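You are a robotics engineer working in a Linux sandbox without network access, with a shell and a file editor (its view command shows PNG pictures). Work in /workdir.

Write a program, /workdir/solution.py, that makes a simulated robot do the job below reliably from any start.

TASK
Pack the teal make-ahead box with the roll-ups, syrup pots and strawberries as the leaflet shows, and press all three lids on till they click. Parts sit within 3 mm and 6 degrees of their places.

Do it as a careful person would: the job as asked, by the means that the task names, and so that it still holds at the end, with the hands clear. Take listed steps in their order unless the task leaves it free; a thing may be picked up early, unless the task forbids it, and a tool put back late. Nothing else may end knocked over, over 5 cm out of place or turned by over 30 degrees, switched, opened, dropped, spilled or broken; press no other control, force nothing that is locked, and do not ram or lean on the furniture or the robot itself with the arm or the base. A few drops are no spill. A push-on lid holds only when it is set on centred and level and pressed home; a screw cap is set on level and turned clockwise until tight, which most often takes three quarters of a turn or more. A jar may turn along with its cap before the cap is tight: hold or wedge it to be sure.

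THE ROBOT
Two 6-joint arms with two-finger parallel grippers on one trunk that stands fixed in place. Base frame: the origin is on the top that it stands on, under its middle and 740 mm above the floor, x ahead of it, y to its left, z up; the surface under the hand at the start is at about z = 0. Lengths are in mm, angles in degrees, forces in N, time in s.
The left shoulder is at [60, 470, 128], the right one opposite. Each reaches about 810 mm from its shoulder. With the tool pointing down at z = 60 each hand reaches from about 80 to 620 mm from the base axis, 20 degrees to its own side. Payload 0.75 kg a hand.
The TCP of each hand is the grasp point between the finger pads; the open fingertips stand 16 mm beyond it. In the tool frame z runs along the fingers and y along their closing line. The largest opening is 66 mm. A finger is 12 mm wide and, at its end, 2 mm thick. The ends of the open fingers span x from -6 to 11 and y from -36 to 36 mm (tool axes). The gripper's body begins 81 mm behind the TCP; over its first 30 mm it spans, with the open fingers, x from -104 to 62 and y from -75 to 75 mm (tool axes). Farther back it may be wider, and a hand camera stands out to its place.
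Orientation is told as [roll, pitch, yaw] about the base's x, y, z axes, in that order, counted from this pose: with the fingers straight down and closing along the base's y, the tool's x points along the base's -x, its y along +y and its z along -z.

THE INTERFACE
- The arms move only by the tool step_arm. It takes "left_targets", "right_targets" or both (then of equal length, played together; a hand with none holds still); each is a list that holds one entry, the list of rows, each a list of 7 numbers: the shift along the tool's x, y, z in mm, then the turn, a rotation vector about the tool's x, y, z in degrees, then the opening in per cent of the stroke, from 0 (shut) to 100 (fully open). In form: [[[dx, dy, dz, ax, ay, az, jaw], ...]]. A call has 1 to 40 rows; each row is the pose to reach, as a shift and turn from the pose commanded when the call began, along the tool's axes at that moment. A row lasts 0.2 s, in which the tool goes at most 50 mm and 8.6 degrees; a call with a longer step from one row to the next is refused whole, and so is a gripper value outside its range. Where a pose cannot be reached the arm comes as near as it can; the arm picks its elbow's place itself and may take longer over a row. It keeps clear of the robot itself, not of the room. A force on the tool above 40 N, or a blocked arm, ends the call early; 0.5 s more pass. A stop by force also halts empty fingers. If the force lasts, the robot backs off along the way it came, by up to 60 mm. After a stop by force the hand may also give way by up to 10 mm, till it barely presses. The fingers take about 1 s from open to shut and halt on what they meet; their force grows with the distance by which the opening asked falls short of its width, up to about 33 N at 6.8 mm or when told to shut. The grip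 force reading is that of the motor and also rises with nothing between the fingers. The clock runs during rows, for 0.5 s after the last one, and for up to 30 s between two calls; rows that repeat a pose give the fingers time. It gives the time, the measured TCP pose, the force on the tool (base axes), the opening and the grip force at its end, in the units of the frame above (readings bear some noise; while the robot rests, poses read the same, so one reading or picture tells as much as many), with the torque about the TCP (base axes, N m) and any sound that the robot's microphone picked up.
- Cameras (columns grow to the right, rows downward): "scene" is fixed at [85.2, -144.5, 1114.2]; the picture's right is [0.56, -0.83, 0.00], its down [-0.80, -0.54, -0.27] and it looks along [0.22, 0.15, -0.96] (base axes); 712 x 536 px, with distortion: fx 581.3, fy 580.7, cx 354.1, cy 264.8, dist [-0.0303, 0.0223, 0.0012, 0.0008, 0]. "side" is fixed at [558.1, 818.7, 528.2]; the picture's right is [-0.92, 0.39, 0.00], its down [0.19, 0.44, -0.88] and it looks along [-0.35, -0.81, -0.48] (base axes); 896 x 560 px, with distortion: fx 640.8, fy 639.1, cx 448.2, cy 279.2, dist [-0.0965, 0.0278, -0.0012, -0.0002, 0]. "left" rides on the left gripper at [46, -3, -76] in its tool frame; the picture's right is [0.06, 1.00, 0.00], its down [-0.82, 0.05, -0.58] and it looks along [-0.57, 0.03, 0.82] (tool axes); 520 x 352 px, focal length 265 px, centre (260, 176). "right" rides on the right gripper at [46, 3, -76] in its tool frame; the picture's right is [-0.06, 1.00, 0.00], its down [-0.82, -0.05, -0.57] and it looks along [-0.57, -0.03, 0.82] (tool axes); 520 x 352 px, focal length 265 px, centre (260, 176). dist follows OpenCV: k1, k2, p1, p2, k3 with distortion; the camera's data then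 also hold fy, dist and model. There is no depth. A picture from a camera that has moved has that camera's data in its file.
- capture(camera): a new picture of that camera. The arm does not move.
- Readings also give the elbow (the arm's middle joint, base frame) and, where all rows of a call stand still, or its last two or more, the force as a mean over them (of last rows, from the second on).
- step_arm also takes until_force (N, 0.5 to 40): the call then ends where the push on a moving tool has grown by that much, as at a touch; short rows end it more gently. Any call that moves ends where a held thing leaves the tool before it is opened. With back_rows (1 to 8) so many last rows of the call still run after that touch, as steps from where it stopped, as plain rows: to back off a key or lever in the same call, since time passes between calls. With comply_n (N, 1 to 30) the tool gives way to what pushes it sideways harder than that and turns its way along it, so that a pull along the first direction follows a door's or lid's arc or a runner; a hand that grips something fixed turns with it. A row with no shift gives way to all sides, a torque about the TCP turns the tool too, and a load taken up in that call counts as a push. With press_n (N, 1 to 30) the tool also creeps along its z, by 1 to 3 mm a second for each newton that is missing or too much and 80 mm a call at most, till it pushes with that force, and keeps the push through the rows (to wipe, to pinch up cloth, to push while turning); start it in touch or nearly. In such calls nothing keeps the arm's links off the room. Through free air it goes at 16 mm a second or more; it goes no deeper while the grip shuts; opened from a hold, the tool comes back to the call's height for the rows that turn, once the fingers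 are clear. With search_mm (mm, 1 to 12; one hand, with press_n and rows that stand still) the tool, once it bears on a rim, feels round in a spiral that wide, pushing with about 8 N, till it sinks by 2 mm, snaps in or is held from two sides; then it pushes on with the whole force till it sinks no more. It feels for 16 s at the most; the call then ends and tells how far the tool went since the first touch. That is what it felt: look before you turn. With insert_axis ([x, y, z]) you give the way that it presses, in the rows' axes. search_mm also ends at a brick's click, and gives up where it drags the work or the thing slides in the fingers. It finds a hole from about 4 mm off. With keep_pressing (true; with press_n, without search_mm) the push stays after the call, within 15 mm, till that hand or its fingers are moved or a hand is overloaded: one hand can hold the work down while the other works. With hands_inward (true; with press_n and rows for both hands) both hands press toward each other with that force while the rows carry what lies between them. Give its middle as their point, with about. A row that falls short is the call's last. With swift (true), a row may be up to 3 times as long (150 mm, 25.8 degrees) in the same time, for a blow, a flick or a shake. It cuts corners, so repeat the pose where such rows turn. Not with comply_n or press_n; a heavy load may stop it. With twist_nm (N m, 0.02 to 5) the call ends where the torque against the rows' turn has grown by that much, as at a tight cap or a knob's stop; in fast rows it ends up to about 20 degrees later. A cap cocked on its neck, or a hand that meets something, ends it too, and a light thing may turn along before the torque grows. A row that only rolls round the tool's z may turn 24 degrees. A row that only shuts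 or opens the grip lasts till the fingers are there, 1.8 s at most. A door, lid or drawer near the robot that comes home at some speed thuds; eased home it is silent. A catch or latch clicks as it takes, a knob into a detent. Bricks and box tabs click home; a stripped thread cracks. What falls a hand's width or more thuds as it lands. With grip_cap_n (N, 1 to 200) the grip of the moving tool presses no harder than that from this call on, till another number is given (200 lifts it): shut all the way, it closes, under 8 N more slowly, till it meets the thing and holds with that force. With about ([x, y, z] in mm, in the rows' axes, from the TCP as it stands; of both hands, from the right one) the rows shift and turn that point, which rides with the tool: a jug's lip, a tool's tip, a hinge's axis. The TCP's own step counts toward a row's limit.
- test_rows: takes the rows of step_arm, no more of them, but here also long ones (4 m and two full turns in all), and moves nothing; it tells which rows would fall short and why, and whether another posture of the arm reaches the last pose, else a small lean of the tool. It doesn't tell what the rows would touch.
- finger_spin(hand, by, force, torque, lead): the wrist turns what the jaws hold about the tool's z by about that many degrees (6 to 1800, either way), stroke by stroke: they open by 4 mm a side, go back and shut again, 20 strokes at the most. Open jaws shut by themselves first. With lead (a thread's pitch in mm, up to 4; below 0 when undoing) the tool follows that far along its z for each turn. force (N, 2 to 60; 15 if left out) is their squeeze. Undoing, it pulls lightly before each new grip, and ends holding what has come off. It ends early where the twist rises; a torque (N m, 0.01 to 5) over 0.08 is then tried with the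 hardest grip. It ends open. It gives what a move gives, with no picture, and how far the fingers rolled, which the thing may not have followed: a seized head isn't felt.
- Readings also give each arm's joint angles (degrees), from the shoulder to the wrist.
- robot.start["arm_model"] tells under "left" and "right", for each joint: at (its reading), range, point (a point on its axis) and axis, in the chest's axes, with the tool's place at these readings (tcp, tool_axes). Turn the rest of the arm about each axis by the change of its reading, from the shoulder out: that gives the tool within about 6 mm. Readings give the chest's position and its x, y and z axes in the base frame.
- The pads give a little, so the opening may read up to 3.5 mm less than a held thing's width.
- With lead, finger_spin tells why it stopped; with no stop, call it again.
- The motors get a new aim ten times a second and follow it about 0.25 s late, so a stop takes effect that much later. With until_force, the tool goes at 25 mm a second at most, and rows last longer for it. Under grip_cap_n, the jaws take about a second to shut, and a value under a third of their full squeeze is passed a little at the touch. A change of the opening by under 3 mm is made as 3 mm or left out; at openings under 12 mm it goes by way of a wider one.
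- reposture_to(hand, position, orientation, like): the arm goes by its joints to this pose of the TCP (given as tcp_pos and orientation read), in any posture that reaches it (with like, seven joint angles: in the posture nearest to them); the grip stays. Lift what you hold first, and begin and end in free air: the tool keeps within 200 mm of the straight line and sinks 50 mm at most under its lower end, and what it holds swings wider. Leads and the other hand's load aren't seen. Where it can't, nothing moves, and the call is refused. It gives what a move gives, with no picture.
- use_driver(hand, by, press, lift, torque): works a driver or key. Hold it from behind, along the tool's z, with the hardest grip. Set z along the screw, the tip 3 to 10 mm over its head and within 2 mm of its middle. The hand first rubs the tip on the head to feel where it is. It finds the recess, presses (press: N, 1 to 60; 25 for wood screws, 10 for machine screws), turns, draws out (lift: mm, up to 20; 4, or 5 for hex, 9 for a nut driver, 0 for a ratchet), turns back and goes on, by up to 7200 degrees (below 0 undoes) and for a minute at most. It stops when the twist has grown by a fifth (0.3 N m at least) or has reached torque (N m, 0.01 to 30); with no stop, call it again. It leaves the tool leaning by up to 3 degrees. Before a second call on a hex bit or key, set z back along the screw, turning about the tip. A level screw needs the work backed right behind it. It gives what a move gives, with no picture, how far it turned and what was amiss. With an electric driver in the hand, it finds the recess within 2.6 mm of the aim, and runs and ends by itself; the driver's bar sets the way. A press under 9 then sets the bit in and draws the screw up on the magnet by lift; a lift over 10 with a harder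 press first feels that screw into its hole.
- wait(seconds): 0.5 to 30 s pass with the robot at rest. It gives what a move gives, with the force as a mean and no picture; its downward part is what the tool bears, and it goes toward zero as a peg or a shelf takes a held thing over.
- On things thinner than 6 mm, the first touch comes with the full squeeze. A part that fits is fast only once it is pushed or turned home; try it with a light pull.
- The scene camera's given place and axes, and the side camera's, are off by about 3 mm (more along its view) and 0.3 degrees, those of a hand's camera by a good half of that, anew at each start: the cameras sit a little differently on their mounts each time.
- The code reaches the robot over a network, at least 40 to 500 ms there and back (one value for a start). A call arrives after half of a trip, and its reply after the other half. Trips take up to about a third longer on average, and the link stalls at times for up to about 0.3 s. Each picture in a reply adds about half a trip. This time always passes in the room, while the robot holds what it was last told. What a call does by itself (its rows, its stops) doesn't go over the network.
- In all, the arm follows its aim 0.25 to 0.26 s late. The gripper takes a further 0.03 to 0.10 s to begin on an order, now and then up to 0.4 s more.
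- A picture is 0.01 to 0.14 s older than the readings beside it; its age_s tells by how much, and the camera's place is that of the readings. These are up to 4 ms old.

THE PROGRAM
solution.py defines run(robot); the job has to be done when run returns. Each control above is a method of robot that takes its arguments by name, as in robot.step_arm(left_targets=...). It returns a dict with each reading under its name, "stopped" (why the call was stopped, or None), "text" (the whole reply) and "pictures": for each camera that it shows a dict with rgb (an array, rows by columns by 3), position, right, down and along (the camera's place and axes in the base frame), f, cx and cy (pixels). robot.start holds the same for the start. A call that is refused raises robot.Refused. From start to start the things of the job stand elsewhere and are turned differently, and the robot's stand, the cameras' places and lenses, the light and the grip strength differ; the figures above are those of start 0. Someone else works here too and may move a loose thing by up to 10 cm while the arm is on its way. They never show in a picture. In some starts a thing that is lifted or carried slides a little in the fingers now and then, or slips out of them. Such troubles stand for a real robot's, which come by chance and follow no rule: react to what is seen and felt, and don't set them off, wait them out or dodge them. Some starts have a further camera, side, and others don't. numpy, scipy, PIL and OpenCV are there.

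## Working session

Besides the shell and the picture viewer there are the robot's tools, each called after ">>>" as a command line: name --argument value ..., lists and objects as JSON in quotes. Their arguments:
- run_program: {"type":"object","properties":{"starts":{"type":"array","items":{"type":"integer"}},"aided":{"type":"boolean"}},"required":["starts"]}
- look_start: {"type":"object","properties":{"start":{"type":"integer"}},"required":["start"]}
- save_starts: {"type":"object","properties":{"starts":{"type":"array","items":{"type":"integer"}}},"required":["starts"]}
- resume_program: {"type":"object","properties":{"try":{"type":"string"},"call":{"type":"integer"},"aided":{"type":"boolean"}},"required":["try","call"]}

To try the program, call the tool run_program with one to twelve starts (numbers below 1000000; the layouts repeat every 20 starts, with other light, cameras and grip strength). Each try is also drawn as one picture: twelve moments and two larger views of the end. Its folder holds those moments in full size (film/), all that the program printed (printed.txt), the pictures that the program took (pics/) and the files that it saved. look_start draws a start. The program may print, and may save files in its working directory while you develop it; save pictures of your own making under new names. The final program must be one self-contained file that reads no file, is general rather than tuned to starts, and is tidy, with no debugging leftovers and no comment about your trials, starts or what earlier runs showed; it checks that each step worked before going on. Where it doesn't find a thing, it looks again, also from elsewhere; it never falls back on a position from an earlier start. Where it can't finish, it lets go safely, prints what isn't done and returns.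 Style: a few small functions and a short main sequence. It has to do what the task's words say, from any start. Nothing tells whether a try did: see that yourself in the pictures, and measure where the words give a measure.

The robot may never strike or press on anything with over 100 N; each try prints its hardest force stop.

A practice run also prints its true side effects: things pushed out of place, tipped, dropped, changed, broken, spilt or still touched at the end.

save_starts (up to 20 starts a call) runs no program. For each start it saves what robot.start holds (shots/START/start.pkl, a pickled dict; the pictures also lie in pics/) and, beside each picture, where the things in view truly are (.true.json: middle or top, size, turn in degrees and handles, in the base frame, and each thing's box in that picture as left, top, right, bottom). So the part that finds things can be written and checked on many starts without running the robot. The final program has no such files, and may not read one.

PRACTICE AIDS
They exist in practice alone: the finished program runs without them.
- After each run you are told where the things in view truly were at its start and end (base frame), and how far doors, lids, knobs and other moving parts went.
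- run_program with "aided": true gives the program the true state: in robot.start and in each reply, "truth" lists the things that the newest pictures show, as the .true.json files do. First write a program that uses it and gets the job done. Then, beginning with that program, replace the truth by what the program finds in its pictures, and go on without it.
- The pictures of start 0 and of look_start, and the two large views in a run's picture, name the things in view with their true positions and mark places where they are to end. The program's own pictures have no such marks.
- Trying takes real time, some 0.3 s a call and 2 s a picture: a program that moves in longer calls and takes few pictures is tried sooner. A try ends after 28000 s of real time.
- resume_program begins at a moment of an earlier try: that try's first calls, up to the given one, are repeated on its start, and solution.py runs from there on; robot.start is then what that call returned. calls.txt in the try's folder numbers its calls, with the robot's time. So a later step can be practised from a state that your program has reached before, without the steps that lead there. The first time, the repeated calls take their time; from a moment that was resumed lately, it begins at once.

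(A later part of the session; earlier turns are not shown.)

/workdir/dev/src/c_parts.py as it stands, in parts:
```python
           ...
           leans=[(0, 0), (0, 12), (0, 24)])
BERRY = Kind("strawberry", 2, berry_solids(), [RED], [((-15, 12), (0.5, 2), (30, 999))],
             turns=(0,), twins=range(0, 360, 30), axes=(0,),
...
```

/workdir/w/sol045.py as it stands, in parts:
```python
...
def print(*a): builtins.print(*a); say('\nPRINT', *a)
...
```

```bash
cd /workdir; for s in 0 1 2 3 4 5 6 7 8 9; do echo "=== $s"; awk '/DROPPED/{f=1} f' runs/047_start$s/trace.txt | grep -E "^PRINT|^CHECK straw|^-- (grasp|shift|let_go|insert) straw|grip_cap_n': 5|-- fill" | sed -E "s/; the commanded.*//; s/\{'grip_cap_n': 5\}//; s/ +/ /g; s/offset \[[^]]*\]//; s/F\[[^]]*\]//; s/#[0-9]+ t=[0-9]+//; s/CHECK strawberry/CHK/; s/PRINT Setback:/!!/; s/strawberry//; s/stopped in row//" | cut -c1-130 | awk '/^CHK/{ if (last!="") print last; last=$0; next} {last=last " |" $0} END{print last}' | sed -E 's/-- //g; s/ +/ /g' | cut -c1-300; done
```

```text
=== 0
 |!! DROPPED from 96
CHK False tries 0 rel [-4.7 8.1 2.1 4. -0.1 3.1] |shift right |grasp right | r (231.8 -21.3 30.7 | -86.4 tilt 10.0) o39.8 g4.4 |let_go box right
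CHK False tries 1 rel [-3.3 -1.5 -0.2 4.2 -0.6 2. ] TRUE in box (35.7 42.4 4.3 | 93.0 tilt 0.0) 30 |shift right |grasp right | r (234.4 -29.3 29.5 | -84.4 tilt 0.2) o40.5 g5.2 |let_go box right
CHK True tries 2 rel [-1.1 -0.7 -0.1 4. -0. -1.2] TRUE in box (34.8 45.4 4.3 | 87.0 tilt 0.0) 29 |fill 
CHK False tries 0 rel [120.6 289.8 21.3 3.2 3.2 -89.3] |grasp left | l (259.2 260.8 23.9 | 1.0 tilt 0.1) o40.5 g5.5 |!! DROPPED from 96
CHK False tries 0 rel [-4.6 11.8 2.2 3.9 -1. 28.6] |grasp left | l (143.1 -18.4 29.2 | 168.4 tilt 17.0) o38.1 g3.3 |!! the is not between the fingers
CHK False tries 0 rel [-3. 9.7 2.3 4. -0.7 19.3] |shift right |grasp right |!! 6 (right hand): the force on the tool changed by as much as was asked |!! the left hand falls short
CHK False tries 1 rel [-3.1 10. 1.9 4. -0.7 19. ] TRUE in box (27.2 -51.0 4.3 | 88.0 tilt 0.0) 39 |grasp left | l (143.0 -26.5 30.4 | 179.4 tilt 16.9) o35.7 g3.3 |let_go left |!! the is not where it was
CHK False tries 1 rel [ 99.8 270.1 20.7 2.9 3.4 -99.1] TRUE in box (-235.1 52.1 5.3 | 3.0 tilt 0.0) 39 |grasp left | l (232.3 230.1 29.4 | -8.7 tilt 1.2) o42.5 g5.7 |!! DROPPED from 96
CHK False tries 1 rel [-1. 5.7 2.1 4. -0.4 11.2] TRUE in box (30.1 -49.5 4.3 | 116.0 tilt 0.0) 29 |grasp left | l (142.8 -31.5 30.1 | 149.0 tilt 27.0) o31.6 g3.9 |!! 6 (left hand): the held thing left the tool
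CHK False tries 1 rel [ 2.6 2.9 1.8 3.4 -10.1 6.1] TRUE in box (31.2 -46.6 4.3 | 97.0 tilt 0.0) 18 |grasp right | r (148.7 -31.1 28.9 | -83.3 tilt 0.3) o40.8 g4.1 |insert right |let_go box right
CHK True tries 2 rel [-0.3 1.8 -0.1 4. -0.4 3.7] TRUE in box (32.2 -47.6 4.3 | 93.0 tilt 0.0) 29 |fill box lid |PRINT The box is packed and its three lids have clicked.
=== 1
 |!! DROPPED from 96 |!! the is not where it was |!! the is not where it was
CHK False tries 0 rel [-26. -9.3 15.6 -7.2 -3.7 120.1] |grasp left | l (215.6 -41.3 46.4 | -20.3 tilt 0.1) o30.6 g3.0 |let_go left |!! the is not where it was
CHK False tries 0 rel [ 11.6 220.2 17.2 2.6 -4.1 115.5] |grasp left | l (257.5 190.6 24.1 | -154.3 tilt 3.6) o39.8 g3.8 |!! DROPPED from 70
CHK False tries 0 rel [ 4.5 4.8 13.3 4. -0.2 5.7] |grasp right | r (245.3 -21.9 35.8 | -84.6 tilt 3.5) o38.8 g4.0 |!! 4 (right hand): the held thing left the tool
CHK False tries 0 rel [ 4. 7.1 3.8 5. -1.7 0.6] |grasp right | r (244.5 -19.6 27.8 | -90.0 tilt 3.5) o40.5 g4.4 |insert right |let_go box right
CHK True tries 1 rel [-0.7 -0.9 -0. 4. -0.1 -0.8] TRUE in box (39.0 45.0 4.3 | 69.0 tilt 0.0) 39 |fill 
CHK False tries 0 rel [102.7 288.8 21.3 3.2 3.1 -87.9] |grasp left | l (248.0 261.2 24.7 | 1.9 tilt 0.2) o41.1 g3.5 |!! DROPPED from 96
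CHK False tries 0 rel [-5.6 0.6 1.5 4. 0.1 -3.5] |grasp left | l (143.8 -35.2 32.3 | 85.7 tilt 12.1) o40.1 g4.3 |!! 6 (left hand): the held thing left the tool
CHK False tries 0 rel [ -5.9 3.8 1.7 3.9 0.7 -20.1] |grasp left |!! 6 (left hand): the force on the tool changed by as much as was asked
CHK False tries 0 rel [ -5.9 3.9 1.7 3.9 0.7 -20.4] |grasp left | l (140.3 -29.0 32.9 | 98.2 tilt 16.8) o33.7 g3.7 |let_go left
CHK False tries 0 rel [ 92.8 295.6 22. 2.6 2.8 -93.9] |grasp left | l (239.3 265.9 25.9 | -4.7 tilt 0.4) o40.8 g3.3 |!! DROPPED from 70
CHK False tries 0 rel [11.6 -8.6 10.6 3.9 -1.1 30.2] |grasp left | l (156.6 -35.9 40.0 | -110.4 tilt 11.7) o37.7 g3.7 |!! 5 (left hand): the held thing left the tool |!! the is not where it was
CHK False tries 0 rel [11. -1.4 14.5 3.9 -1. 28.4] |grasp left |!! the fingers do not get round the 
CHK False tries 0 rel [12.4 -2.3 14.2 3.9 -1. 26.3] |grasp left | l (153.3 -22.0 44.5 | -115.7 tilt 0.2) o23.5 g3.5 |!! the is not between the fingers
CHK False tries 0 rel [13.1 3.1 14.3 3.8 -1.7 45.1] |grasp left | l (155.4 -17.1 44.1 | -97.3 tilt 0.1) o25.8 g5.6 |!! 4 (left hand): the held thing left the tool
CHK False tries 0 rel [12.9 6. 2. 3.8 -1.5 41.7] |grasp left |!! the fingers do not get round the 
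CHK False tries 0 rel [12.9 6.5 2.2 3.8 -1.7 48. ] |grasp left |!! the fingers do not get round the 
CHK False tries 0 rel [12.5 6.4 2.4 3.8 -1.7 48.5] |grasp left | l (150.7 -15.3 29.3 | 65.1 tilt 12.3) o30.3 g5.6 |let_go left
CHK False tries 0 rel [ 77.8 281. 21.3 3.3 2.6 -85.9] |grasp left | l (237.1 263.0 24.4 | -0.1 tilt 0.2) o40.5 g4.7 |insert left |let_go box left
CHK True tries 1 rel [ 1.5 1.5 0.3 3.8 -0.5 0.7] TRUE in box (32.4 -47.9 4.3 | 102.0 tilt 0.0) 29
CHK False tries 1 rel [ 0.4 2.4 0.4 3.7 -0.8 8.2] TRUE in box (32.4 -47.9 4.3 | 102.0 tilt 0.0) 29 |fill roll-up |fill 
CHK False tries 1 rel [ 1.6 2. 0.5 3.7 -1.3 1.3] TRUE in box (32.4 -47.9 4.3 | 102.0 tilt 0.0) 29 |shift left |grasp left | l (146.3 -14.2 30.3 | 87.8 tilt 0.2) o40.1 g5.0 |let_go box left
CHK True tries 2 rel [ 1.3 1.4 0.4 3.9 -0.7 0.2] TRUE in box (33.5 -48.8 4.3 | 103.0 tilt 0.0) 29 |fill box lid |PRINT The box is packed and its three lids have clicked.
=== 2
 |!! DROPPED from 40
CHK False tries 0 rel [-2. -4.2 1.3 4. -0.4 10.3] |shift left |grasp left | l (239.2 33.2 31.8 | 100.3 tilt 0.3) o40.0 g4.1 ['hardest press of base, trunk or arm so far: 41 N'] |!! 4 (left hand): the held thing left the tool
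CHK False tries 1 rel [ -1.6 -1.1 1.4 3.9 0.7 -20.8] TRUE in box (36.0 44.0 4.3 | 76.0 tilt 0.0) 18 |shift left |grasp left | l (239.1 37.1 31.5 | 68.9 tilt 0.0) o40.8 g4.1 ['hardest press of base, trunk or arm so far: 41 N'] |let_go box left
CHK True tries 2 rel [-0.4 -0.7 0.2 4. -0.2 0.3] TRUE in box (36.0 45.0 4.3 | 97.0 tilt 0.0) 18 |fill 
CHK False tries 0 rel [100.6 327.4 23.8 3.3 3.2 -88.5] |grasp left | l (245.7 369.6 24.0 | 1.6 tilt 3.6) o41.2 g3.3 ['hardest press of base, trunk or arm so far: 41 N'] |!! DROPPED from 96
CHK False tries 0 rel [-3. -0.7 13.1 4. 0.2 -5.7] |grasp left | l (145.4 38.7 35.9 | 83.7 tilt 3.5) o38.0 g3.5 ['hardest press of base, trunk or arm so far: 41 N'] |!! 4 (left hand): the held thing left the tool
CHK False tries 0 rel [-2.7 -0.9 14.2 4. 0. -0.8] |grasp left | l (145.9 37.3 38.1 | 89.8 tilt 3.4) o33.6 g4.0 ['hardest press of base, trunk or arm so far: 41 N'] |!! 4 (left hand): the held thing left the tool
CHK False tries 0 rel [-1. -2.9 10.5 7.6 4.6 -4.5] |grasp left | l (148.7 34.4 32.6 | 85.7 tilt 10.8) o39.6 g3.9 ['hardest press of base, trunk or arm so far: 41 N'] |!! DROPPED from 70
CHK False tries 0 rel [-4.8 5.7 1.8 4. -0. 0.8] |shift left |grasp left | l (145.6 42.8 30.7 | 91.3 tilt 3.5) o40.0 g4.2 ['hardest press of base, trunk or arm so far: 41 N'] |let_go box left
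CHK True tries 1 rel [ 0.4 -0.1 0.3 4. 0.1 -0.7] TRUE in box (36.0 -46.0 4.3 | 87.0 tilt 0.0) 0 |fill box lid |PRINT The box is packed and its three lids have clicked.
=== 3
 |!! DROPPED from 96
CHK False tries 0 rel [ 1.1 -0.2 10.6 4. -0.2 7. ] |grasp right | r (241.1 -29.4 32.9 | -82.4 tilt 3.5) o40.8 g3.3 |!! 4 (right hand): the held thing left the tool
CHK False tries 0 rel [ 2.7 -5. 9.4 4. -0.1 1.5] |grasp right | r (243.0 -31.7 32.5 | -88.9 tilt 3.3) o37.8 g4.3 |!! DROPPED from 96
CHK False tries 0 rel [-2.2 1.8 9.7 3.9 -1. 27.4] |grasp right |!! the fingers do not get round the 
CHK False tries 0 rel [-2.2 2.1 9.5 3.9 -0.9 27. ] |grasp right | r (239.7 -29.6 32.6 | -63.9 tilt 10.6) o38.8 g4.5 |!! 4 (right hand): the held thing left the tool
CHK False tries 0 rel [-2.1 7. 2. 3.9 -1. 28.5] |grasp left | l (237.2 -23.4 31.3 | -90.9 tilt 0.3) o39.4 g3.8 |!! 5 (left hand): the held thing left the tool
CHK False tries 0 rel [-0.3 6.6 4.8 2.4 -1.9 30.1] |grasp right |!! 7 (right hand): the force on the tool changed by as much as was asked
CHK False tries 0 rel [-1. 8.8 1.9 3.2 -2.3 29.1] |grasp left | l (239.2 -21.2 30.8 | -90.2 tilt 0.3) o40.6 g2.8 |!! 5 (left hand): the held thing left the tool |!! the left hand falls short
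CHK False tries 0 rel [ 0.6 10.6 2. 3.9 -1.1 31.3] |grasp left | l (242.7 -21.2 33.5 | 173.9 tilt 17.0) o37.9 g3.7 |let_go left
CHK False tries 0 rel [ 4.6 218.5 17. 2.6 3.9 -111.7] |grasp left | l (242.1 189.7 25.1 | -23.0 tilt 0.2) o40.2 g4.3 |insert left |let_go box left
CHK True tries 1 rel [-1.1 0.7 0.3 4. -0.2 2.1] TRUE in box (36.2 45.6 4.3 | 72.0 tilt 0.0) 39 |fill 
CHK False tries 0 rel [ 99.6 295.7 21.8 3.2 3. -86.6] |grasp left | l (252.3 260.7 24.4 | 1.7 tilt 3.7) o40.6 g5.5 |!! DROPPED from 96
CHK False tries 0 rel [ 5.5 15.5 2.7 4. -0.4 11.5] |grasp left | l (155.5 -19.2 32.3 | 156.6 tilt 0.2) o30.0 g2.8 |let_go left
CHK False tries 0 rel [102.9 295.4 21.9 2.8 2.9 -88.4] |grasp left | l (255.0 260.3 24.9 | -0.5 tilt 3.7) o40.3 g4.2 |!! DROPPED from 96
CHK False tries 0 rel [ 5.2 -0.1 1.5 4. -0.5 14.3] |grasp left | l (152.2 -31.7 32.7 | -107.1 tilt 0.1) o40.4 g5.5 |let_go left
CHK False tries 0 rel [ 107.6 298.7 22.6 2.5 3.5 -106.4] |grasp left | l (259.6 264.9 24.1 | -19.1 tilt 3.6) o40.2 g4.0 |insert left |let_go box left
CHK False tries 1 rel [-1.5 4.5 0.3 3.9 -1. 18.4] TRUE in box (31.1 -49.6 4.3 | 104.0 tilt 0.0) 29 |shift right |grasp right | r (152.9 -25.6 30.3 | -70.9 tilt 10.9) o40.2 g4.7 |let_go box right
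CHK True tries 2 rel [ 0.3 -1.6 -0.2 4.2 -0.1 -1. ] TRUE in box (38.2 -47.7 4.3 | 83.0 tilt 0.0) 18
CHK False tries 2 rel [ 1.1 -2.8 0. 4.1 -0. -9.6] TRUE in box (38.2 -47.7 4.3 | 83.0 tilt 0.0) 18 |fill 
CHK False tries 2 rel [ 0.6 -2.9 -0.2 4. -0.6 -3.5] TRUE in box (38.2 -47.7 4.3 | 83.0 tilt 0.0) 18 |shift right |grasp right | r (156.1 -33.1 31.7 | -91.9 tilt 10.9) o41.0 g3.8 |let_go box right
CHK True tries 3 rel [-1.8 0.6 0.2 4. -0.3 1. ] TRUE in box (34.1 -49.6 4.3 | 86.0 tilt 0.0) 18 |fill box lid |PRINT The box is packed and its three lids have clicked.
=== 4
 |!! DROPPED from 40
CHK False tries 0 rel [-0.7 -4.4 1.2 4. -0.4 12. ] |shift right |grasp right | r (239.8 -32.9 31.7 | -77.3 tilt 10.9) o39.0 g4.1 |let_go box right
CHK False tries 1 rel [ 0.4 -1.6 0.4 3.7 0.9 -20.7] TRUE in box (37.0 48.0 4.3 | 67.0 tilt 0.0) 0 |shift right |grasp right |!! 7 (right hand): the force on the tool changed by as much as was asked
CHK False tries 2 rel [ 0.4 -1.5 0.5 3.8 1. -20.8] TRUE in box (37.0 48.0 4.3 | 67.0 tilt 0.0) 0 |shift right |grasp right | r (243.4 -31.1 31.5 | -110.6 tilt 10.1) o39.6 g4.7 |let_go box right
CHK True tries 3 rel [-1.1 0.5 0.4 4. 0.2 -0.5] TRUE in box (35.0 46.0 4.3 | 87.0 tilt 0.0) 0 |fill 
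CHK False tries 0 rel [104.7 293.2 21.4 3.3 3.1 -87.3] |grasp left | l (249.7 263.8 23.8 | 2.1 tilt 0.2) o41.2 g3.2 |!! DROPPED from 40
CHK False tries 0 rel [-1. -9.2 14.8 4. -0.4 12.7] |grasp right | r (147.9 -36.3 39.1 | -77.6 tilt 3.6) o32.8 g4.0 |!! the is not between the fingers
CHK False tries 0 rel [ 0.4 -8.1 11.6 4. -0.6 16.6] |grasp right | r (148.1 -33.7 36.0 | -73.3 tilt 0.2) o36.6 g4.0 |!! 4 (right hand): the held thing left the tool
CHK False tries 0 rel [ 1.3 -7.5 12.1 4. -0.6 18.3] |grasp right | r (150.7 -35.6 36.1 | -71.9 tilt 0.2) o36.6 g3.4 |!! 4 (right hand): the held thing left the tool
CHK False tries 0 rel [ 2.1 -5.4 14.2 4. -0.6 16.8] |grasp left | l (148.2 -31.3 42.1 | -102.8 tilt 11.8) o29.4 g4.5 |!! the is not between the fingers
CHK False tries 0 rel [ 3.9 -3.8 2.2 3.5 -2.6 16.1] |grasp left | l (151.2 -30.9 33.1 | -103.7 tilt 0.2) o37.6 g5.0 |let_go left
CHK False tries 0 rel [100.9 301.6 22.1 3.2 2.7 -80.6] |grasp left | l (248.0 271.0 25.4 | 8.9 tilt 0.1) o40.3 g4.5 |!! DROPPED from 96
CHK False tries 0 rel [ 1.3 -2.6 11.6 4. 0.4 -12.9] |grasp right | r (152.1 -32.2 33.9 | -103.3 tilt 10.3) o39.4 g3.7 |!! 4 (right hand): the held thing left the tool
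CHK False tries 0 rel [ 2.5 3.2 1.8 4. 0.2 -7.1] |shift right |grasp right | r (153.6 -25.2 32.2 | -97.6 tilt 10.1) o40.1 g3.7 |let_go box right
CHK True tries 1 rel [ 0.2 1.3 0.5 3.9 -0.2 0.4] TRUE in box (35.0 -48.0 4.3 | 69.0 tilt 0.0) 39 |fill box lid |PRINT The box is packed and its three lids have clicked.
=== 5
 |!! DROPPED from 96 |!! the is not where it was
CHK False tries 0 rel [ 5.8 5.7 14.6 3. 3.3 -94.2] |grasp left |!! the fingers do not get round the 
CHK False tries 0 rel [ 8. 2.7 14.2 3. 3.3 -95.6] |grasp left | l (247.9 -24.9 40.5 | 85.2 tilt 17.3) o28.1 g4.8 |let_go left
CHK False tries 0 rel [ 7.9 215.2 16.5 2.6 3.2 -97. ] |grasp left | l (247.4 188.3 25.6 | -8.3 tilt 0.2) o41.1 g3.5 |!! DROPPED from 96
CHK False tries 0 rel [-1.1 6. 4.7 4.3 -2.3 -2.3] |grasp right |!! the fingers do not get round the 
CHK False tries 0 rel [-0.5 6.4 3.5 3.1 -5.1 -4.1] |grasp right | r (237.1 -20.2 30.3 | -94.5 tilt 10.0) o40.3 g4.0 |insert right |!! 5 (right hand): the held thing left the tool
CHK False tries 1 rel [-3.4 4.9 5.4 2.4 -1.9 2.3] TRUE in box (28.0 41.0 -0.7 | 67.0 tilt 0.0) 141 |grasp right | r (237.3 -21.1 30.7 | -88.7 tilt 10.0) o40.7 g3.5 |insert right |let_go box right
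CHK True tries 2 rel [-0.3 -0.6 -0.1 4. 0.1 -2.3] TRUE in box (37.0 45.0 -0.7 | 65.0 tilt 0.0) 141 |fill 
CHK False tries 0 rel [ 98.9 287.6 21.2 3.2 3.1 -88.8] |grasp left | l (244.9 261.2 24.0 | 0.9 tilt 0.4) o40.3 g4.9 |!! DROPPED from 40
CHK False tries 0 rel [-2.2 -9.7 14.5 4. -0.6 17.9] |grasp right | r (144.6 -34.0 38.5 | -72.7 tilt 0.4) o31.8 g4.4 |!! 3 (right hand): the held thing left the tool
CHK False tries 0 rel [ 1.5 -8.1 13.9 4. -0.7 19.4] |grasp right | r (147.0 -31.3 36.2 | -70.2 tilt 0.3) o35.9 g3.5 |!! 4 (right hand): the held thing left the tool
CHK False tries 0 rel [ 3.3 -5.8 11.6 3.9 -0.7 20.8] |grasp left | l (146.1 -30.1 40.3 | -99.8 tilt 0.3) o30.3 g5.1 |!! 4 (left hand): the held thing left the tool
CHK False tries 0 rel [ 4.4 -9.6 17.9 3.9 -0.9 25.6] |grasp right | r (148.0 -33.2 41.2 | -64.1 tilt 0.2) o28.5 g4.3 |!! the is not between the fingers
CHK False tries 0 rel [ 2.8 -4.4 13.5 3.9 -0.8 23.3] |grasp left | l (146.2 -29.7 43.8 | -117.2 tilt 12.0) o24.4 g2.6 |!! the is not between the fingers
CHK False tries 0 rel [ 5.2 -6.3 13.1 3.9 -0.9 27.9] |grasp right | r (150.7 -30.3 36.6 | -62.1 tilt 0.3) o36.3 g4.0 |!! the is not between the fingers
CHK False tries 0 rel [ 4. -1.8 1.5 3.9 -1. 29.9] |grasp left | l (147.9 -27.8 32.2 | -90.6 tilt 0.0) o38.5 g4.7 |!! 4 (left hand): the held thing left the tool
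CHK False tries 0 rel [ 2.8 -4.2 12.1 3.9 -1. 28.9] |grasp left | l (144.7 -32.1 44.1 | -112.4 tilt 0.1) o21.8 g6.8 |!! the is not between the fingers
CHK False tries 0 rel [ 5.9 -4.9 11.7 3.9 -1.3 37.2] |grasp right |!! 8 (right hand): the force on the tool changed by as much as was asked
CHK False tries 0 rel [ 3.6 -2.2 11.7 3.9 -1.2 36.2] |grasp left | l (148.4 -28.2 41.7 | -124.1 tilt 12.3) o25.5 g4.2 |!! 4 (left hand): the held thing left the tool
CHK False tries 0 rel [ 4.2 0.3 1.9 6.3 -1.3 40.4] |grasp left |!! 7 (left hand): the force on the tool changed by as much as was asked
CHK False tries 0 rel [ 4.6 -0.3 1.7 3.6 -1.9 41.4] |grasp left | l (149.0 -28.7 30.3 | -98.5 tilt 0.1) o34.8 g4.7 |!! 34 (left hand): the held thing left the tool
CHK False tries 0 rel [101.4 225.8 17.6 4. -0. -0.9] |grasp left | l (248.6 195.8 23.5 | 88.8 tilt 0.1) o41.1 g4.0 |!! DROPPED from 96
CHK False tries 0 rel [ 10.7 -11.4 9.8 3.6 -2.2 62. ] |grasp left |!! the is not where it was
CHK False tries 0 rel [ 7. 4. 12.3 3.7 -2. 58. ] |grasp left | l (151.1 -29.6 42.1 | 77.2 tilt 0.3) o24.1 g5.2 |!! the is not between the fingers
CHK False tries 0 rel [ 6.7 4. 12. 3.7 -2. 58.1] |grasp left | l (150.1 -27.9 40.7 | 97.9 tilt 0.3) o28.5 g4.6 |!! 4 (left hand): the held thing left the tool
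CHK False tries 0 rel [ 5.5 3.4 1.5 3.7 -2. 56.5] |grasp left | l (150.1 -30.4 29.2 | 75.9 tilt 0.0) o32.2 g3.7 |let_go left
CHK False tries 0 rel [100.1 227.5 17.5 3.9 -0.3 -0.9] |grasp left | l (248.4 199.2 24.9 | 89.1 tilt 0.0) o40.3 g4.0 |insert left |let_go box left
CHK True tries 1 rel [ 1.4 -0.4 -0. 4. -0. -0.1] TRUE in box (36.0 -48.0 -0.7 | 84.0 tilt 0.0) 132
CHK False tries 2 rel [ 0.5 -1.1 -0. 2.7 -5.1 -4.3] TRUE in box (37.0 45.0 -0.7 | 65.0 tilt 0.0) 141 |fill 
CHK False tries 2 rel [ 0.6 -1.1 -0. 2.7 -5.1 -4.2] TRUE in box (37.0 45.0 -0.7 | 65.0 tilt 0.0) 141 |shift right |grasp right | r (237.8 -28.1 30.7 | -93.6 tilt 9.9) o41.1 g3.8 |let_go box right
CHK True tries 3 rel [-1.2 1.7 0.2 3.9 -0.3 1.2] TRUE in box (35.0 44.0 -0.7 | 69.0 tilt 0.0) 141 |fill box lid |PRINT The box is packed and its three lids have clicked.
=== 6
 |!! DROPPED from 96
CHK False tries 0 rel [ -2.6 -10.5 12.6 4. 0.1 -2.6] |grasp right | r (239.4 -44.3 36.8 | -92.6 tilt 10.1) o33.0 g3.9 |!! 4 (right hand): the held thing left the tool
CHK False tries 0 rel [ 1.4 -7.1 13.9 4. -0.2 6.5] |grasp right | r (240.0 -39.0 35.5 | -83.9 tilt 3.4) o35.7 g5.2 |!! 4 (right hand): the held thing left the tool
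CHK False tries 0 rel [ 1.8 -2.6 1.8 3.4 -2.9 6.5] |shift right |grasp right | r (244.1 -36.1 31.5 | -83.7 tilt 3.6) o39.0 g4.5 |let_go box right
CHK True tries 1 rel [ 0.6 1.1 0.2 4. -0.1 1.3] TRUE in box (37.0 47.0 4.3 | 71.0 tilt 0.0) 39 |fill 
CHK False tries 0 rel [ 92.4 289. 21.5 3.3 3. -86.1] |grasp left | l (237.0 255.0 25.1 | 3.8 tilt 3.6) o41.1 g4.0 |!! DROPPED from 40
CHK False tries 0 rel [-1.7 -4.5 1.3 4. -0.2 4.8] |shift right |grasp right | r (146.8 -38.3 31.9 | -84.9 tilt 3.6) o40.5 g4.1 |let_go box right
CHK False tries 1 rel [-0.5 -2.4 -0.1 4.3 -0.3 2.1] TRUE in box (42.0 -48.0 4.3 | 76.0 tilt 0.0) 39 |shift right |grasp right | r (149.6 -35.5 31.2 | -87.3 tilt 3.5) o40.8 g3.8 |let_go box right
CHK True tries 2 rel [-0.7 0.2 0.2 4.1 -0.2 1.2] TRUE in box (38.0 -49.0 4.3 | 74.0 tilt 0.0) 39 |fill box lid |PRINT The box is packed and its three lids have clicked.
=== 7
 |!! DROPPED from 96
CHK False tries 0 rel [-9.1 0.1 1.5 3.4 -2.5 72.4] |grasp left | l (232.7 38.7 31.1 | -88.4 tilt 12.3) o29.7 g4.5 |let_go left
CHK False tries 0 rel [ -7.1 244.4 18.7 3.6 2.1 -64. ] |grasp left | l (233.4 283.1 24.5 | 25.0 tilt 0.3) o41.2 g3.2 |!! DROPPED from 96
CHK False tries 0 rel [ 9.9 7.4 12. -2.5 -16. -5.6] |grasp left |!! the fingers do not get round the 
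CHK False tries 0 rel [ 8.1 6.1 6. -8.1 -17.8 -2.5] |grasp left | l (248.1 42.1 34.7 | 90.0 tilt 12.2) o40.6 g5.1 |let_go left
CHK False tries 0 rel [ -1. 239.8 18.4 3.4 2. -64.8] |grasp left | l (238.8 278.1 25.9 | 24.5 tilt 0.2) o41.2 g3.7 |insert left |let_go box left
CHK True tries 1 rel [-1.2 0.8 0.2 3.8 -0.4 -1.8] TRUE in box (38.0 44.0 2.3 | 57.0 tilt 0.0) 86 |fill 
CHK False tries 0 rel [ 94.2 317.8 23.2 3.3 3.1 -86.8] |grasp left | l (238.9 358.3 23.3 | 2.7 tilt 3.4) o40.3 g4.9 |!! DROPPED from 70
CHK False tries 0 rel [ -4.8 8.5 2.1 4. 0.4 -10.1] |grasp left | l (143.8 42.6 29.8 | 78.3 tilt 17.1) o40.9 g3.7 |let_go left
CHK False tries 0 rel [ 95. 318.2 23.2 3.3 3.1 -86.4] |grasp left | l (239.8 358.8 24.2 | 3.2 tilt 3.8) o39.9 g4.7 |!! DROPPED from 70
CHK False tries 0 rel [ 6.6 5.8 13.5 3.7 -1.9 53.9] |grasp left | l (150.4 39.3 40.9 | 93.7 tilt 12.2) o28.1 g4.7 |!! 4 (left hand): the held thing left the tool
CHK False tries 0 rel [ 5.9 8.3 2.1 3.7 -1.9 55.1] |grasp left | l (150.8 41.3 30.3 | 94.9 tilt 0.2) o35.0 g3.8 |let_go left
CHK False tries 0 rel [ 96.2 316.1 23. 3.6 2.8 -80.4] |grasp left | l (241.8 357.3 24.1 | 10.2 tilt 3.6) o40.3 g4.8 |insert left |let_go box left
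CHK False tries 1 rel [ 2.2 5. 0.7 4. -0.6 8.3] TRUE in box (34.4 -46.2 2.3 | 68.0 tilt 0.0) 86 |shift left |grasp left | l (152.8 43.1 31.5 | 99.7 tilt 3.7) o40.9 g4.0 |let_go box left
CHK True tries 2 rel [ 0.1 -0.4 0.3 4.1 -0.4 1.6] TRUE in box (39.3 -49.4 2.3 | 61.0 tilt 0.0) 90
CHK False tries 1 rel [ 2.4 3.1 1. 3.1 -4. 1.2] TRUE in box (35.7 46.8 2.3 | 57.0 tilt 0.0) 86 |fill roll-up |fill roll-up |fill 
CHK False tries 1 rel [ 2.7 3.3 1. 3. -4.5 0.8] TRUE in box (35.7 46.8 2.3 | 57.0 tilt 0.0) 86 |shift left |grasp left | l (247.4 43.3 31.1 | 91.7 tilt 3.7) o39.9 g5.3 |let_go box left
CHK False tries 2 rel [-1.1 -4.2 0.2 4.5 -0.3 1.1] TRUE in box (44.5 43.5 2.3 | 60.0 tilt 0.0) 103 |shift left |grasp left | l (243.0 36.1 30.9 | 93.4 tilt 0.0) o41.2 g3.2 |let_go box left
CHK False tries 3 rel [ 0.1 5. 0.6 3.9 -0.2 -5.1] TRUE in box (34.6 44.8 2.3 | 54.0 tilt 0.0) 86 |shift left |grasp left | l (240.6 45.7 29.6 | 85.7 tilt 0.4) o41.6 g2.8 |let_go box left
CHK True tries 4 rel [-0.8 -0.1 0.3 3.9 -0.4 0.4] TRUE in box (39.6 44.6 2.3 | 60.0 tilt 0.0) 86 |fill box lid |PRINT The box is packed and its three lids have clicked.
=== 8
 |!! DROPPED from 70
CHK False tries 0 rel [ 3.2 2.4 10.6 4. 0. -1.1] |grasp right | r (241.2 -22.3 32.2 | -91.2 tilt 3.5) o41.2 g3.4 |!! 4 (right hand): the held thing left the tool
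CHK False tries 0 rel [ 3.5 -6.5 8.9 4. 0.1 -4. ] |grasp right | r (239.0 -32.3 35.6 | -93.2 tilt 10.6) o38.0 g3.0 |!! 4 (right hand): the held thing left the tool
CHK False tries 0 rel [ 3.7 -2.2 1.3 4. 0.1 -2.9] |shift right |grasp right | r (239.1 -29.9 30.9 | -92.7 tilt 10.5) o39.9 g2.9 |!! 4 (right hand): the held thing left the tool
CHK False tries 1 rel [-1.3 -1.4 1.4 4. 0.3 -7.8] TRUE in box (36.8 44.4 4.3 | 77.0 tilt 0.0) 18 |shift right |grasp right | r (235.8 -26.4 31.0 | -96.8 tilt 0.2) o40.7 g3.5 |let_go box right
CHK True tries 2 rel [-1. 1.5 0.4 3.9 0.2 -2. ] TRUE in box (34.8 45.4 4.3 | 82.0 tilt 0.0) 18 |fill 
CHK False tries 0 rel [117.3 289.4 20.8 3.2 3.1 -89.7] |grasp left | l (255.6 260.8 21.6 | 0.5 tilt 0.4) o39.9 g3.4 |!! DROPPED from 96
CHK False tries 0 rel [ -6.7 2.7 1.7 3.6 2.1 -59.6] |grasp left | l (135.9 -28.0 31.5 | 79.7 tilt 16.9) o32.3 g4.1 |let_go left
CHK False tries 0 rel [118. 290. 20.9 2.6 3. -91.4] |grasp left | l (257.5 262.2 24.2 | -1.2 tilt 0.3) o40.5 g5.1 |!! DROPPED from 96
CHK False tries 0 rel [ 1.1 0.6 2.5 6.9 -19.2 12.3] |grasp left |!! 6 (left hand): the force on the tool changed by as much as was asked
CHK False tries 0 rel [ 1.3 0.4 2.6 6.2 -19.9 12.4] |grasp left |!! the fingers do not get round the 
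CHK False tries 0 rel [ 5.5 2.5 4.5 5.7 -20.1 14.5] |grasp left | l (149.3 -30.4 29.5 | 105.7 tilt 0.2) o40.7 g4.9 |insert left |let_go box left
CHK False tries 1 rel [ 3.6 -0.2 0.1 3.8 -0.2 -0.4] TRUE in box (34.2 -45.6 4.3 | 101.0 tilt 0.0) 29 |shift left |grasp left | l (146.3 -32.9 29.7 | 89.7 tilt 0.2) o41.0 g3.5 |let_go box left
CHK True tries 2 rel [ 0.6 -1.5 0.2 3.9 -0.4 0.9] TRUE in box (35.1 -49.6 4.3 | 103.0 tilt 0.0) 29
CHK False tries 2 rel [ 0.5 0.7 -0.1 3.4 -0.9 -6. ] TRUE in box (33.8 45.4 4.3 | 82.0 tilt 0.0) 18
CHK False tries 2 rel [-0.3 -0.8 0.4 3.8 -0.8 9.1] TRUE in box (35.1 -49.6 4.3 | 103.0 tilt 0.0) 29 |fill 
CHK True tries 2 rel [-0.1 0.8 -0. 3.4 -1.1 -3.1] TRUE in box (33.8 45.4 4.3 | 82.0 tilt 0.0) 18 |fill 
CHK False tries 2 rel [-0.2 -2. 1.2 3.7 -1.8 21.1] TRUE in box (35.1 -49.6 4.3 | 103.0 tilt 0.0) 29 |shift right |grasp right | r (144.0 -29.9 31.3 | -68.1 tilt 10.2) o39.7 g4.7 |let_go box right
CHK False tries 3 rel [ 0.7 2.5 0.4 3.9 0.1 -6.8] TRUE in box (32.2 -47.6 4.3 | 81.0 tilt 0.0) 29 |shift right |grasp right | r (146.8 -24.7 30.4 | -96.0 tilt 0.3) o40.3 g5.5 |let_go box right
CHK True tries 4 rel [ 0. 1.5 0.2 3.9 -0.4 0.7] TRUE in box (33.2 -48.6 4.3 | 88.0 tilt 0.0) 29 |fill box lid |PRINT The box is packed and its three lids have clicked.
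=== 9
 |!! DROPPED from 70
CHK False tries 0 rel [-8.8 7.8 2.4 4. 0.2 -4.1] |grasp left | l (228.4 49.7 32.4 | 175.4 tilt 11.8) o37.4 g3.2 ['hardest press of base, trunk or arm so far: 43 N'] |let_go left
CHK False tries 0 rel [ 9.8 252.7 19.3 2.7 2.8 -90.7] |grasp left | l (244.8 289.8 25.2 | -1.2 tilt 3.4) o41.0 g3.8 ['hardest press of base, trunk or arm so far: 43 N'] |!! DROPPED from 96
CHK False tries 0 rel [ 4.5 -1.1 17.5 4. -0.2 5.7] |grasp left | l (242.5 33.0 41.7 | 95.4 tilt 3.6) o34.9 g9.8 ['hardest press of base, trunk or arm so far: 43 N'] |!! the is not between the fingers
CHK False tries 0 rel [ 6.4 -0. 17.4 4. -0.1 3.8] |grasp left | l (243.9 34.1 41.4 | 93.7 tilt 3.4) o38.2 g3.3 ['hardest press of base, trunk or arm so far: 43 N'] |!! 4 (left hand): the held thing left the tool
CHK False tries 0 rel [ 5.8 -0.6 17.7 4. -0.2 4.2] |grasp left | l (239.0 32.1 48.0 | 123.7 tilt 12.2) o13.0 g3.4 ['hardest press of base, trunk or arm so far: 43 N'] |!! the is not between the fingers
CHK False tries 0 rel [11.7 7.1 18.2 4. -0.1 1.1] |grasp left |!! the fingers do not get round the 
CHK False tries 0 rel [ 7.7 8.3 18.2 4. -0.3 5.3] |grasp left | l (243.7 42.7 45.6 | 94.8 tilt 11.9) o34.2 g4.2 ['hardest press of base, trunk or arm so far: 43 N'] |!! 4 (left hand): the held thing left the tool
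CHK False tries 0 rel [ 9.4 1.6 1.8 4. 0.2 -5.8] |grasp left | l (243.3 34.1 31.6 | 112.9 tilt 12.1) o40.7 g4.0 ['hardest press of base, trunk or arm so far: 43 N'] |!! 6 (left hand): the held thing left the tool
CHK False tries 0 rel [ 3.3 8.3 2.2 4. -0.3 6.9] |shift left |grasp left | l (239.9 40.9 30.9 | 95.8 tilt 3.3) o40.7 g3.9 ['hardest press of base, trunk or arm so far: 43 N'] |let_go box left
CHK False tries 1 rel [ 1. -3.6 0.4 4.3 -0.5 2. ] TRUE in box (39.2 46.7 4.3 | 101.0 tilt 0.0) 18 |shift left |grasp left | l (239.2 29.6 29.1 | 92.0 tilt 3.7) o41.0 g4.0 ['hardest press of base, trunk or arm so far: 43 N'] |let_go box left
CHK True tries 2 rel [ 1.2 -0.5 0.3 4. -0.5 1. ] TRUE in box (35.2 46.6 4.3 | 99.0 tilt 0.0) 18 |fill |!! the is not where it was
CHK False tries 0 rel [ 87.9 331.8 24.9 3.3 2.8 -79.7] |grasp left | l (231.8 368.0 25.0 | 8.5 tilt 3.6) o40.3 g4.7 ['hardest press of base, trunk or arm so far: 43 N'] |!! DROPPED from 70
CHK False tries 0 rel [ -0.8 4.4 1.6 4. 0.3 -10.2] |shift right |grasp right | r (145.1 41.8 32.1 | -100.9 tilt 10.6) o40.3 g3.5 ['hardest press of base, trunk or arm so far: 43 N'] |let_go box right
CHK True tries 1 rel [0. 0.8 0. 4. 0.2 0. ] TRUE in box (34.8 -46.4 4.3 | 90.0 tilt 0.0) 0 |fill box lid |PRINT The box is packed and its three lids have clicked.
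```

```bash
cd /workdir; cat dev/berrytrue.py; grep -n "DROPPED" runs/047_start3/trace.txt; awk '/DROPPED/{f++} f==1' runs/047_start3/trace.txt | python3 -c "
import sys,re
for l in sys.stdin:
    l=l.rstrip()
    if l.startswith('LOOK'):
        h,t=l.split('s:',1); l=h+':'+';'.join(p for p in t.split(';') if 'straw' in p)
    print(re.sub(r' +',' ',l)[:250])" | head -70
```

```text
"""berrytrue.py RUN from to : true berries in the box frame at each look"""
import sys
exec(open('/workdir/dev/lv.py').read().split("if __name__")[0])
L=looks(sys.argv[1])
for n in range(int(sys.argv[2]),int(sys.argv[3])+1):
    if n not in L: continue
    l=L[n]; T=l['truth'] or []
    b=[t for t in T if t['name']=='make-ahead box']
    if b: B=inv(level(*b[0]['centre'][:2],0,b[0]['yaw'])); by=b[0]['yaw']
    held=[t[0]+':'+t[2] for t in l['things'] if t[2]]
    print(n,l['name'],held,[('%.1f %.1f %.0f'%tuple(carried(B,t['centre'])),round(wrap(t['yaw']-by)),t['tilt'],t['size']) for t in T if 'strawberry' in t['name']])
561:PRINT Setback: DROPPED from 96
616:PRINT Setback: DROPPED from 96
823:PRINT Setback: DROPPED from 96
872:PRINT Setback: DROPPED from 96
PRINT Setback: DROPPED from 96

-- recover
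 #450 t=838 l (250.9 489.0 250.9 | 129.8 tilt 0.2) o0.2 F[1.8, 0.3, -0.4] g0.1 miss [ 0.9 -1. 0.9]
 #451 t=842 r (211.1 -134.1 218.6 | -113.4 tilt 6.9) o66.0 F[-0.3, -1.9, -1.0] g0.1 miss [ 1.9 -0.4 0.7]
LOOK 177 #452 right 2.6: strawberry d[ 1.1 1.3 -1.4 0. -2.6 -2. ] ERR(0.6 -7.6 10.5|6.5); SOUGHT strawberry (241.6 -33.6 14.8 | 10.5 tilt 2.8)
 #453 t=847 r (277.9 -131.7 222.5 | -72.6 tilt 7.0) o66.0 F[-2.1, -3.0, -1.4] g0.0 miss [ 1.9 0.7 -0.2]
LOOK 178 #454 right 3.2: strawberry d[-0.1 -1.7 -0. -0. 0. 0.8] ERR(3.2 -6.9 10.5|7.0); SOUGHT strawberry (244.2 -32.9 14.8 | 11.0 tilt 0.0)
-- approach strawberry right
 #455 t=856 l (316.3 162.6 212.0 | 69.9 tilt 32.2) o66.0 F[-2.5, 1.0, -1.0] g0.0 miss [ 1.2 -0.1 0.9]
 #456 t=858 r (244.2 -63.7 149.7 | -79.0 tilt 3.5) o66.0 F[-1.6, -3.4, -1.0] g0.0 miss [1.3 2.1 1. ]
LOOK 179 #457 right 0.7: strawberry <0.80/0.80/6 0.88/0.88/2> d[-0.5 1.6 -0.1 0. -0. -3.8] ERR(2.4 -5.4 10.3|3.2)
 #458 t=861 r (238.8 -29.3 96.6 | -82.6 tilt 3.3) o66.0 F[-0.5, -3.5, -0.7] g0.1 miss [ 0.1 -0.3 0.7]
LOOK 180 #459 right 0.6: strawberry <0.72/0.72/3 0.82/0.82/5> ERR(2.2 -5.1 10.2|2.5)
LOOK 181 #460 left 0.6: strawberry NO <0.03/0.03/0>
CHECK strawberry False offset [ 1.11 10.74 6.99] tries 0 rel [ 1.1 -0.2 10.6 4. -0.2 7. ]
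-- grasp strawberry right
 #461 t=865 r (239.8 -27.0 96.9 | -82.6 tilt 3.8) o48.1 F[-1.0, -1.0, 0.6] g0.1
 #462 t=867 r (239.1 -28.1 68.7 | -83.3 tilt 3.7) o48.1 F[-0.1, 0.2, 1.6] g0.2 {'until_force': 15} miss [-1.1 0.3 0.3]
LOOK 182 #463 right 0.4: strawberry <0.74/0.74/9 0.87/0.87/8> ERR(1.0 -4.3 10.1|3.6)
 #464 t=870 r (239.9 -28.3 34.3 | -82.6 tilt 3.5) o48.1 F[-0.5, 0.8, 0.1] g0.0 {'until_force': 15} miss [-1.1 -0.9 -0.8]
 #465 t=872 r (241.1 -29.4 32.9 | -82.4 tilt 3.5) o40.8 F[-0.3, -2.7, 1.9] g3.3 {'grip_cap_n': 5}
 #466 t=875 r (241.0 -29.3 52.1 | -82.4 tilt 3.7) o13.7 F[0.2, 0.5, 0.1] g0.0 stopped in row 4 (right hand): the held thing left the tool; the commanded pose is now the measured one ['stopped in row 4 (right hand): the held thing left the tool; the c
PRINT Setback: stopped in row 4 (right hand): the held thing left the tool; the commanded pose is now the measured one

-- recover
 #467 t=876 r (240.4 -28.7 52.1 | -82.3 tilt 3.7) o22.7 F[0.6, 2.5, 0.6] g0.1
 #468 t=878 r (233.5 -31.8 110.3 | -82.2 tilt 3.2) o22.7 F[-0.1, -0.5, -1.5] g0.1
 #469 t=880 r (228.1 -29.9 179.6 | -81.7 tilt 3.3) o22.7 F[0.4, 0.4, -1.7] g0.0
 #470 t=883 r (203.6 -127.3 218.0 | -112.2 tilt 6.7) o66.0 F[1.6, 2.9, 1.5] g0.1 miss [-1.1 0.7 0.1]
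LOOK 183 #471 right 2.6: strawberry d[ 0.4 0.7 -1. -0.2 -0.5 -1.3] ERR(-1.5 -5.7 9.5|-2.3); SOUGHT strawberry (242.5 -38.7 13.9 | -3.3 tilt 3.1)
 #472 t=888 r (274.9 -138.9 221.7 | -73.1 tilt 6.8) o66.0 F[-2.7, -3.3, -0.4] g0.0 miss [-1.4 -1.2 -0.1]
LOOK 184 #473 right 3.5: strawberry d[ 0.8 -1.6 -0. -0. 0. -7.8] ERR(3.0 -5.6 9.5|3.1); SOUGHT strawberry (247.0 -38.6 13.8 | 2.1 tilt 0.0)
-- approach strawberry right
 #474 t=904 r (239.0 -71.5 148.1 | -87.5 tilt 3.6) o66.0 F[-1.6, -3.3, 0.0] g0.0 miss [-1.7 -0.7 0.4]
LOOK 185 #475 right 0.7: strawberry <0.77/0.77/5 0.90/0.90/2> d[-2.1 1.9 -0. 0. 0. -0.7] ERR(0.9 -3.7 9.5|2.4)
 #476 t=907 r (240.4 -33.8 97.2 | -88.4 tilt 3.5) o66.0 F[-0.6, -3.1, -0.4] g0.0 miss [-0.1 0. 1.2]
LOOK 186 #477 right 0.6: strawberry <0.91/0.91/6 0.90/0.90/4> ERR(0.8 -3.0 9.4|2.0)
LOOK 187 #478 left 0.6: strawberry NO <0.04/0.04/0>
CHECK strawberry False offset [5.68 9.4 1.46] tries 0 rel [ 2.7 -5. 9.4 4. -0.1 1.5]
-- grasp strawberry right
 #479 t=911 r (240.8 -32.5 97.2 | -88.9 tilt 3.6) o48.0 F[-1.4, -4.0, -0.2] g0.0
 #480 t=914 r (243.1 -32.7 68.0 | -89.3 tilt 3.4) o48.0 F[-0.3, 0.0, 0.6] g0.0 {'until_force': 15} miss [0.9 0.3 0.4]
LOOK 188 #481 right 0.4: strawberry <0.92/0.92/7 0.94/0.94/7> ERR(0.7 -3.0 9.2|2.0)
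 #482 t=917 r (243.8 -32.4 33.3 | -89.2 tilt 3.4) o48.0 F[0.2, 0.4, 2.5] g0.0 {'until_force': 15} miss [-0.3 0.6 -0.9]
 #483 t=918 r (243.0 -31.7 32.5 | -88.9 tilt 3.3) o37.8 F[-0.7, 1.1, 4.9] g4.3 {'grip_cap_n': 5}
 #484 t=920 r (244.0 -31.1 56.6 | -88.8 tilt 3.6) o37.9 F[-0.5, 0.2, -1.6] g4.9 miss [ 0.9 0.6 -0.8]
LOOK 189 #485 right 0.4: strawberry <0.35/0.35/1 0.90/0.90/7> d[ 0.8 1.6 -7.6 -0.2 0.5 -1.6]
 #486 t=924 r (245.0 -31.3 127.4 | -88.8 tilt 3.9) o37.9 F[-0.7, 1.2, -1.6] g4.4 miss [ 0.7 -0.6 -0.7]
 #487 t=925 r (232.2 -12.3 125.3 | -88.9 tilt 5.1) o37.9 F[-2.3, -3.9, -0.8] g4.1 miss [-0.7 0.7 -0.8]
LOOK 190 #488 right 0.5: strawberry <0.84/0.84/2 0.86/0.86/1> d[ 0.2 0.6 -1.4 -0.1 0.1 -0.5]
LOOK 191 #489 left 0.6: strawberry <0.70/0.70/1 0.73/0.73/0> d[ 0.2 0.8 -1.9 -0. 0. 0. ]
 #490 t=929 r (233.4 -12.7 125.9 | -88.9 tilt 5.3) o55.0 F[-1.1, -3.3, -1.5] g0.0
 #491 t=930 r (233.5 -12.2 129.6 | -88.9 tilt 5.4) o55.0 F[-0.9, -0.7, -0.7] g0.1 miss [ 0.1 0.5 -1.3]
 #492 t=934 r (233.7 -12.1 131.7 | -88.9 tilt 5.4) o0.0 F[-0.1, 0.4, -0.5] g0.0
```

```bash
cd /workdir; cat dev/rebuild.py dev/heap.py dev/why.py dev/replay.py | head -150; cat dev/ed.py
```

```text
import sys; _b=sys.argv[1:]; sys.argv=['x']; exec(open('/workdir/dev/scene.py').read().split("if __name__=='__main__'")[0]); args=_b
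def rebuild(log,l):
    fake=Fake(log); room=Room(fake); room.belief.doubt*=0.002
    for s,arm in room.arms.items():
        P,o,ang,err,mount=l['arms'][s]; arm.errors=err; arm.opening=o; arm.take_reading(joint_frames(s,ang)[-1]); room.cameras[s].pose=mount
    if l['name']=='scene': room.cameras['scene'].pose=l['cam']
    for n,T,side,ok in l['things']:
        t=next(t for t in room.things if t.kind.name==n and not t.known)
        t.rest(T,t.kind.doubt(1,.5,.3),room.arms[side] if side else None); t.known=True; t.ok=ok
    fake.capture=lambda camera: {'pictures':{camera:picture(l)}}
    return room
def runs(pats):
    seen=set()
    for pat in pats:
        for f in sorted(glob.glob(f'/workdir/runs/{pat}*/log.pkl')):
            run=f.split('/')[-2]; st=run.split('start')[1]
            if st not in seen: seen.add(st); yield run
def truths(l,kind): return [u for u in l['truth'] or [] if NAMES.get(u['name']) is kind]
exec(open('/workdir/dev/rebuild.py').read())
log=loadlog(args[0]); kind=KIND[args[1]]; ims=[]
for n in map(int,args[2:]):
    l=[x for x in log if x['kind']=='look' and x['n']==n][0]
    room=rebuild(log,l); shot=room.capture(l['name'])
    for t in room.known():
        if t is not room.box and t.kind is not TRAY and room.box.covers(t.place()): t.rest(t.place(),t.kind.doubt(1,.5,.3),room.box)
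    t=[t for t in room.things if t.kind is kind and not t.known][0]; t.origin=level()
    print(n,l['name'],[(u['centre'],u['yaw']) for u in truths(l,kind)])
    for s in room.sightings(shot,t)[:3]: print('   %.2f'%s.score,s.sure,s.place[:3,3].round(),round(heading(s.place)))
    room.seek(shot,t); l=dict(l); l['things']=[(x.kind.name,x.place(),None,True if x is t else None) for x in room.known()]; ims.append(overlay(l,1.2))
tile(ims,3)
"""why.py RUN kind looks: candidates and fits for a kind in logged looks"""
exec(open('/workdir/dev/rebuild.py').read())
log=loadlog(args[0]); L={l['n']:l for l in log if l['kind']=='look'}; kind=KIND[args[1]]; ims=[]
for n in map(int,args[2].split(',')):
    l=L[n]; room=rebuild(log,l); shot=room.capture(l['name']); cam=shot.camera.place()
    for t in room.things:
        if t.kind is kind: t.lose(); thing=t
    P=likely_places(shot.view,cam,kind)
    for u in truths(l,kind):
        d=[norm(np.array(p[:2])-u['centre'][:2]) for p in P]; k=int(np.argmin(d)) if d else -1
        s=f"look {n} true {u['centre']} rank {k}/{len(P)} d {d[k] if d else 0:.0f}"
        for name,g in (('cand',room.standing(kind,*P[k])),('true',room.standing(kind,*u['centre'][:2],u['yaw']))):
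            thing.rest(g,kind.doubt(5,.4,.2)); f=room.fit(shot,thing)
            s+=f" | {name} "+('-' if f is None else '%.2f/%.2f len %.0f at %s'%(f.share,f.score,f.length,(cam@f.pose)[:3,3].round(0)))
            if f and name=='cand':
                v=shot.view; o=Outline(v,kind.shape,f.pose); c=v.pixels(carried(f.pose,kind.shape.bounds.mean(0))); r=max(25,abs(o.pixels-c).max()*1.4); z=150/r
                M=np.array([[z,0,150-z*c[0]],[0,z,150-z*c[1]]]); im=cv2.warpAffine(np.clip(v.image,0,255).astype(np.uint8)[:,:,::-1],M,(300,300),flags=cv2.INTER_CUBIC); ims.append(im.copy())
                off,st=o.evidence(v,kind.tints,7); tot=(st*np.exp(-.5*(off/np.hypot(.6,o.play)[:,None])**2)).sum(1); cc=np.minimum(tot/np.where(o.outer,.6,.45),1)
                for p,q in zip(o.pixels,cc): cv2.circle(im,tuple(np.round((M@[*p,1])*4).astype(int)),6,(0,int(255*q),int(255*(1-q))),-1,shift=2)
                ims.append(im)
        print(s)
tile(ims,4)
"""replay.py RUN [maxcall]: runs the current source against a logged try (commands are ignored)."""
import sys, os, glob, pickle
import numpy as np, cv2
os.environ.setdefault('TRACE','/workdir/w/trace.txt'); os.environ.setdefault('LOG','/workdir/w/log.pkl')
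for f in sorted(glob.glob('/workdir/dev/src/*.py'))+['/workdir/dev/dbg.py']: exec(compile(open(f).read(), f, 'exec'))
def unpacked(r):
    r=dict(r); r['pictures']={n:{**p,'rgb':cv2.imdecode(p['rgb'],1)[:,:,::-1].copy()} for n,p in r['pictures'].items()}; return r
class End(BaseException): pass
class Replay:
    Refused=KeyError
    def __init__(s, run, last=10**9):
        log=pickle.load(open(glob.glob(f'/workdir/runs/{run}*/log.pkl')[0],'rb'))
        s.start=unpacked(log[0]['r']); s.calls=[l for l in log if l['kind'] in('step','capture')][:last]; s.k=0; s.last=s.start
    def step_arm(s, **k):
        if s.k>=len(s.calls): raise End
        c=s.calls[s.k]
        if c['kind']=='step' and [a for a in k if 'targets' in a][0] in c['k']: s.last=unpacked(c['r']); s.k+=1
        return s.last
    def capture(s, camera):
        while s.k<len(s.calls) and s.calls[s.k]['kind']!='capture': s.last=unpacked(s.calls[s.k]['r']); s.k+=1
        if s.k>=len(s.calls) or s.calls[s.k]['camera']!=camera: raise End
        s.k+=1; return unpacked(s.calls[s.k-1]['r'])
if __name__=='__main__':
    try: run(Replay(sys.argv[1], int(sys.argv[2]) if len(sys.argv)>2 else 10**9))
    except End: pass
def sub(f,a,b,n=1):
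    import glob
    p=glob.glob('/workdir/dev/src/'+f+'*')[0] if not f.endswith('dbg.py') else '/workdir/dev/dbg.py'
    s=open(p).read(); assert s.count(a)>=1,(f,a[:80]); assert n==0 or s.count(a)==1,('many',f,a[:80]); open(p,'w').write(s.replace(a,b))
def cut(f,a,b,new):
    """replace from the text a up to (not including) the text b"""
    import glob
    p=glob.glob('/workdir/dev/src/'+f+'*')[0]; s=open(p).read(); i=s.index(a); j=s.index(b,i) if b else len(s); open(p,'w').write(s[:i]+new+s[j:])
```

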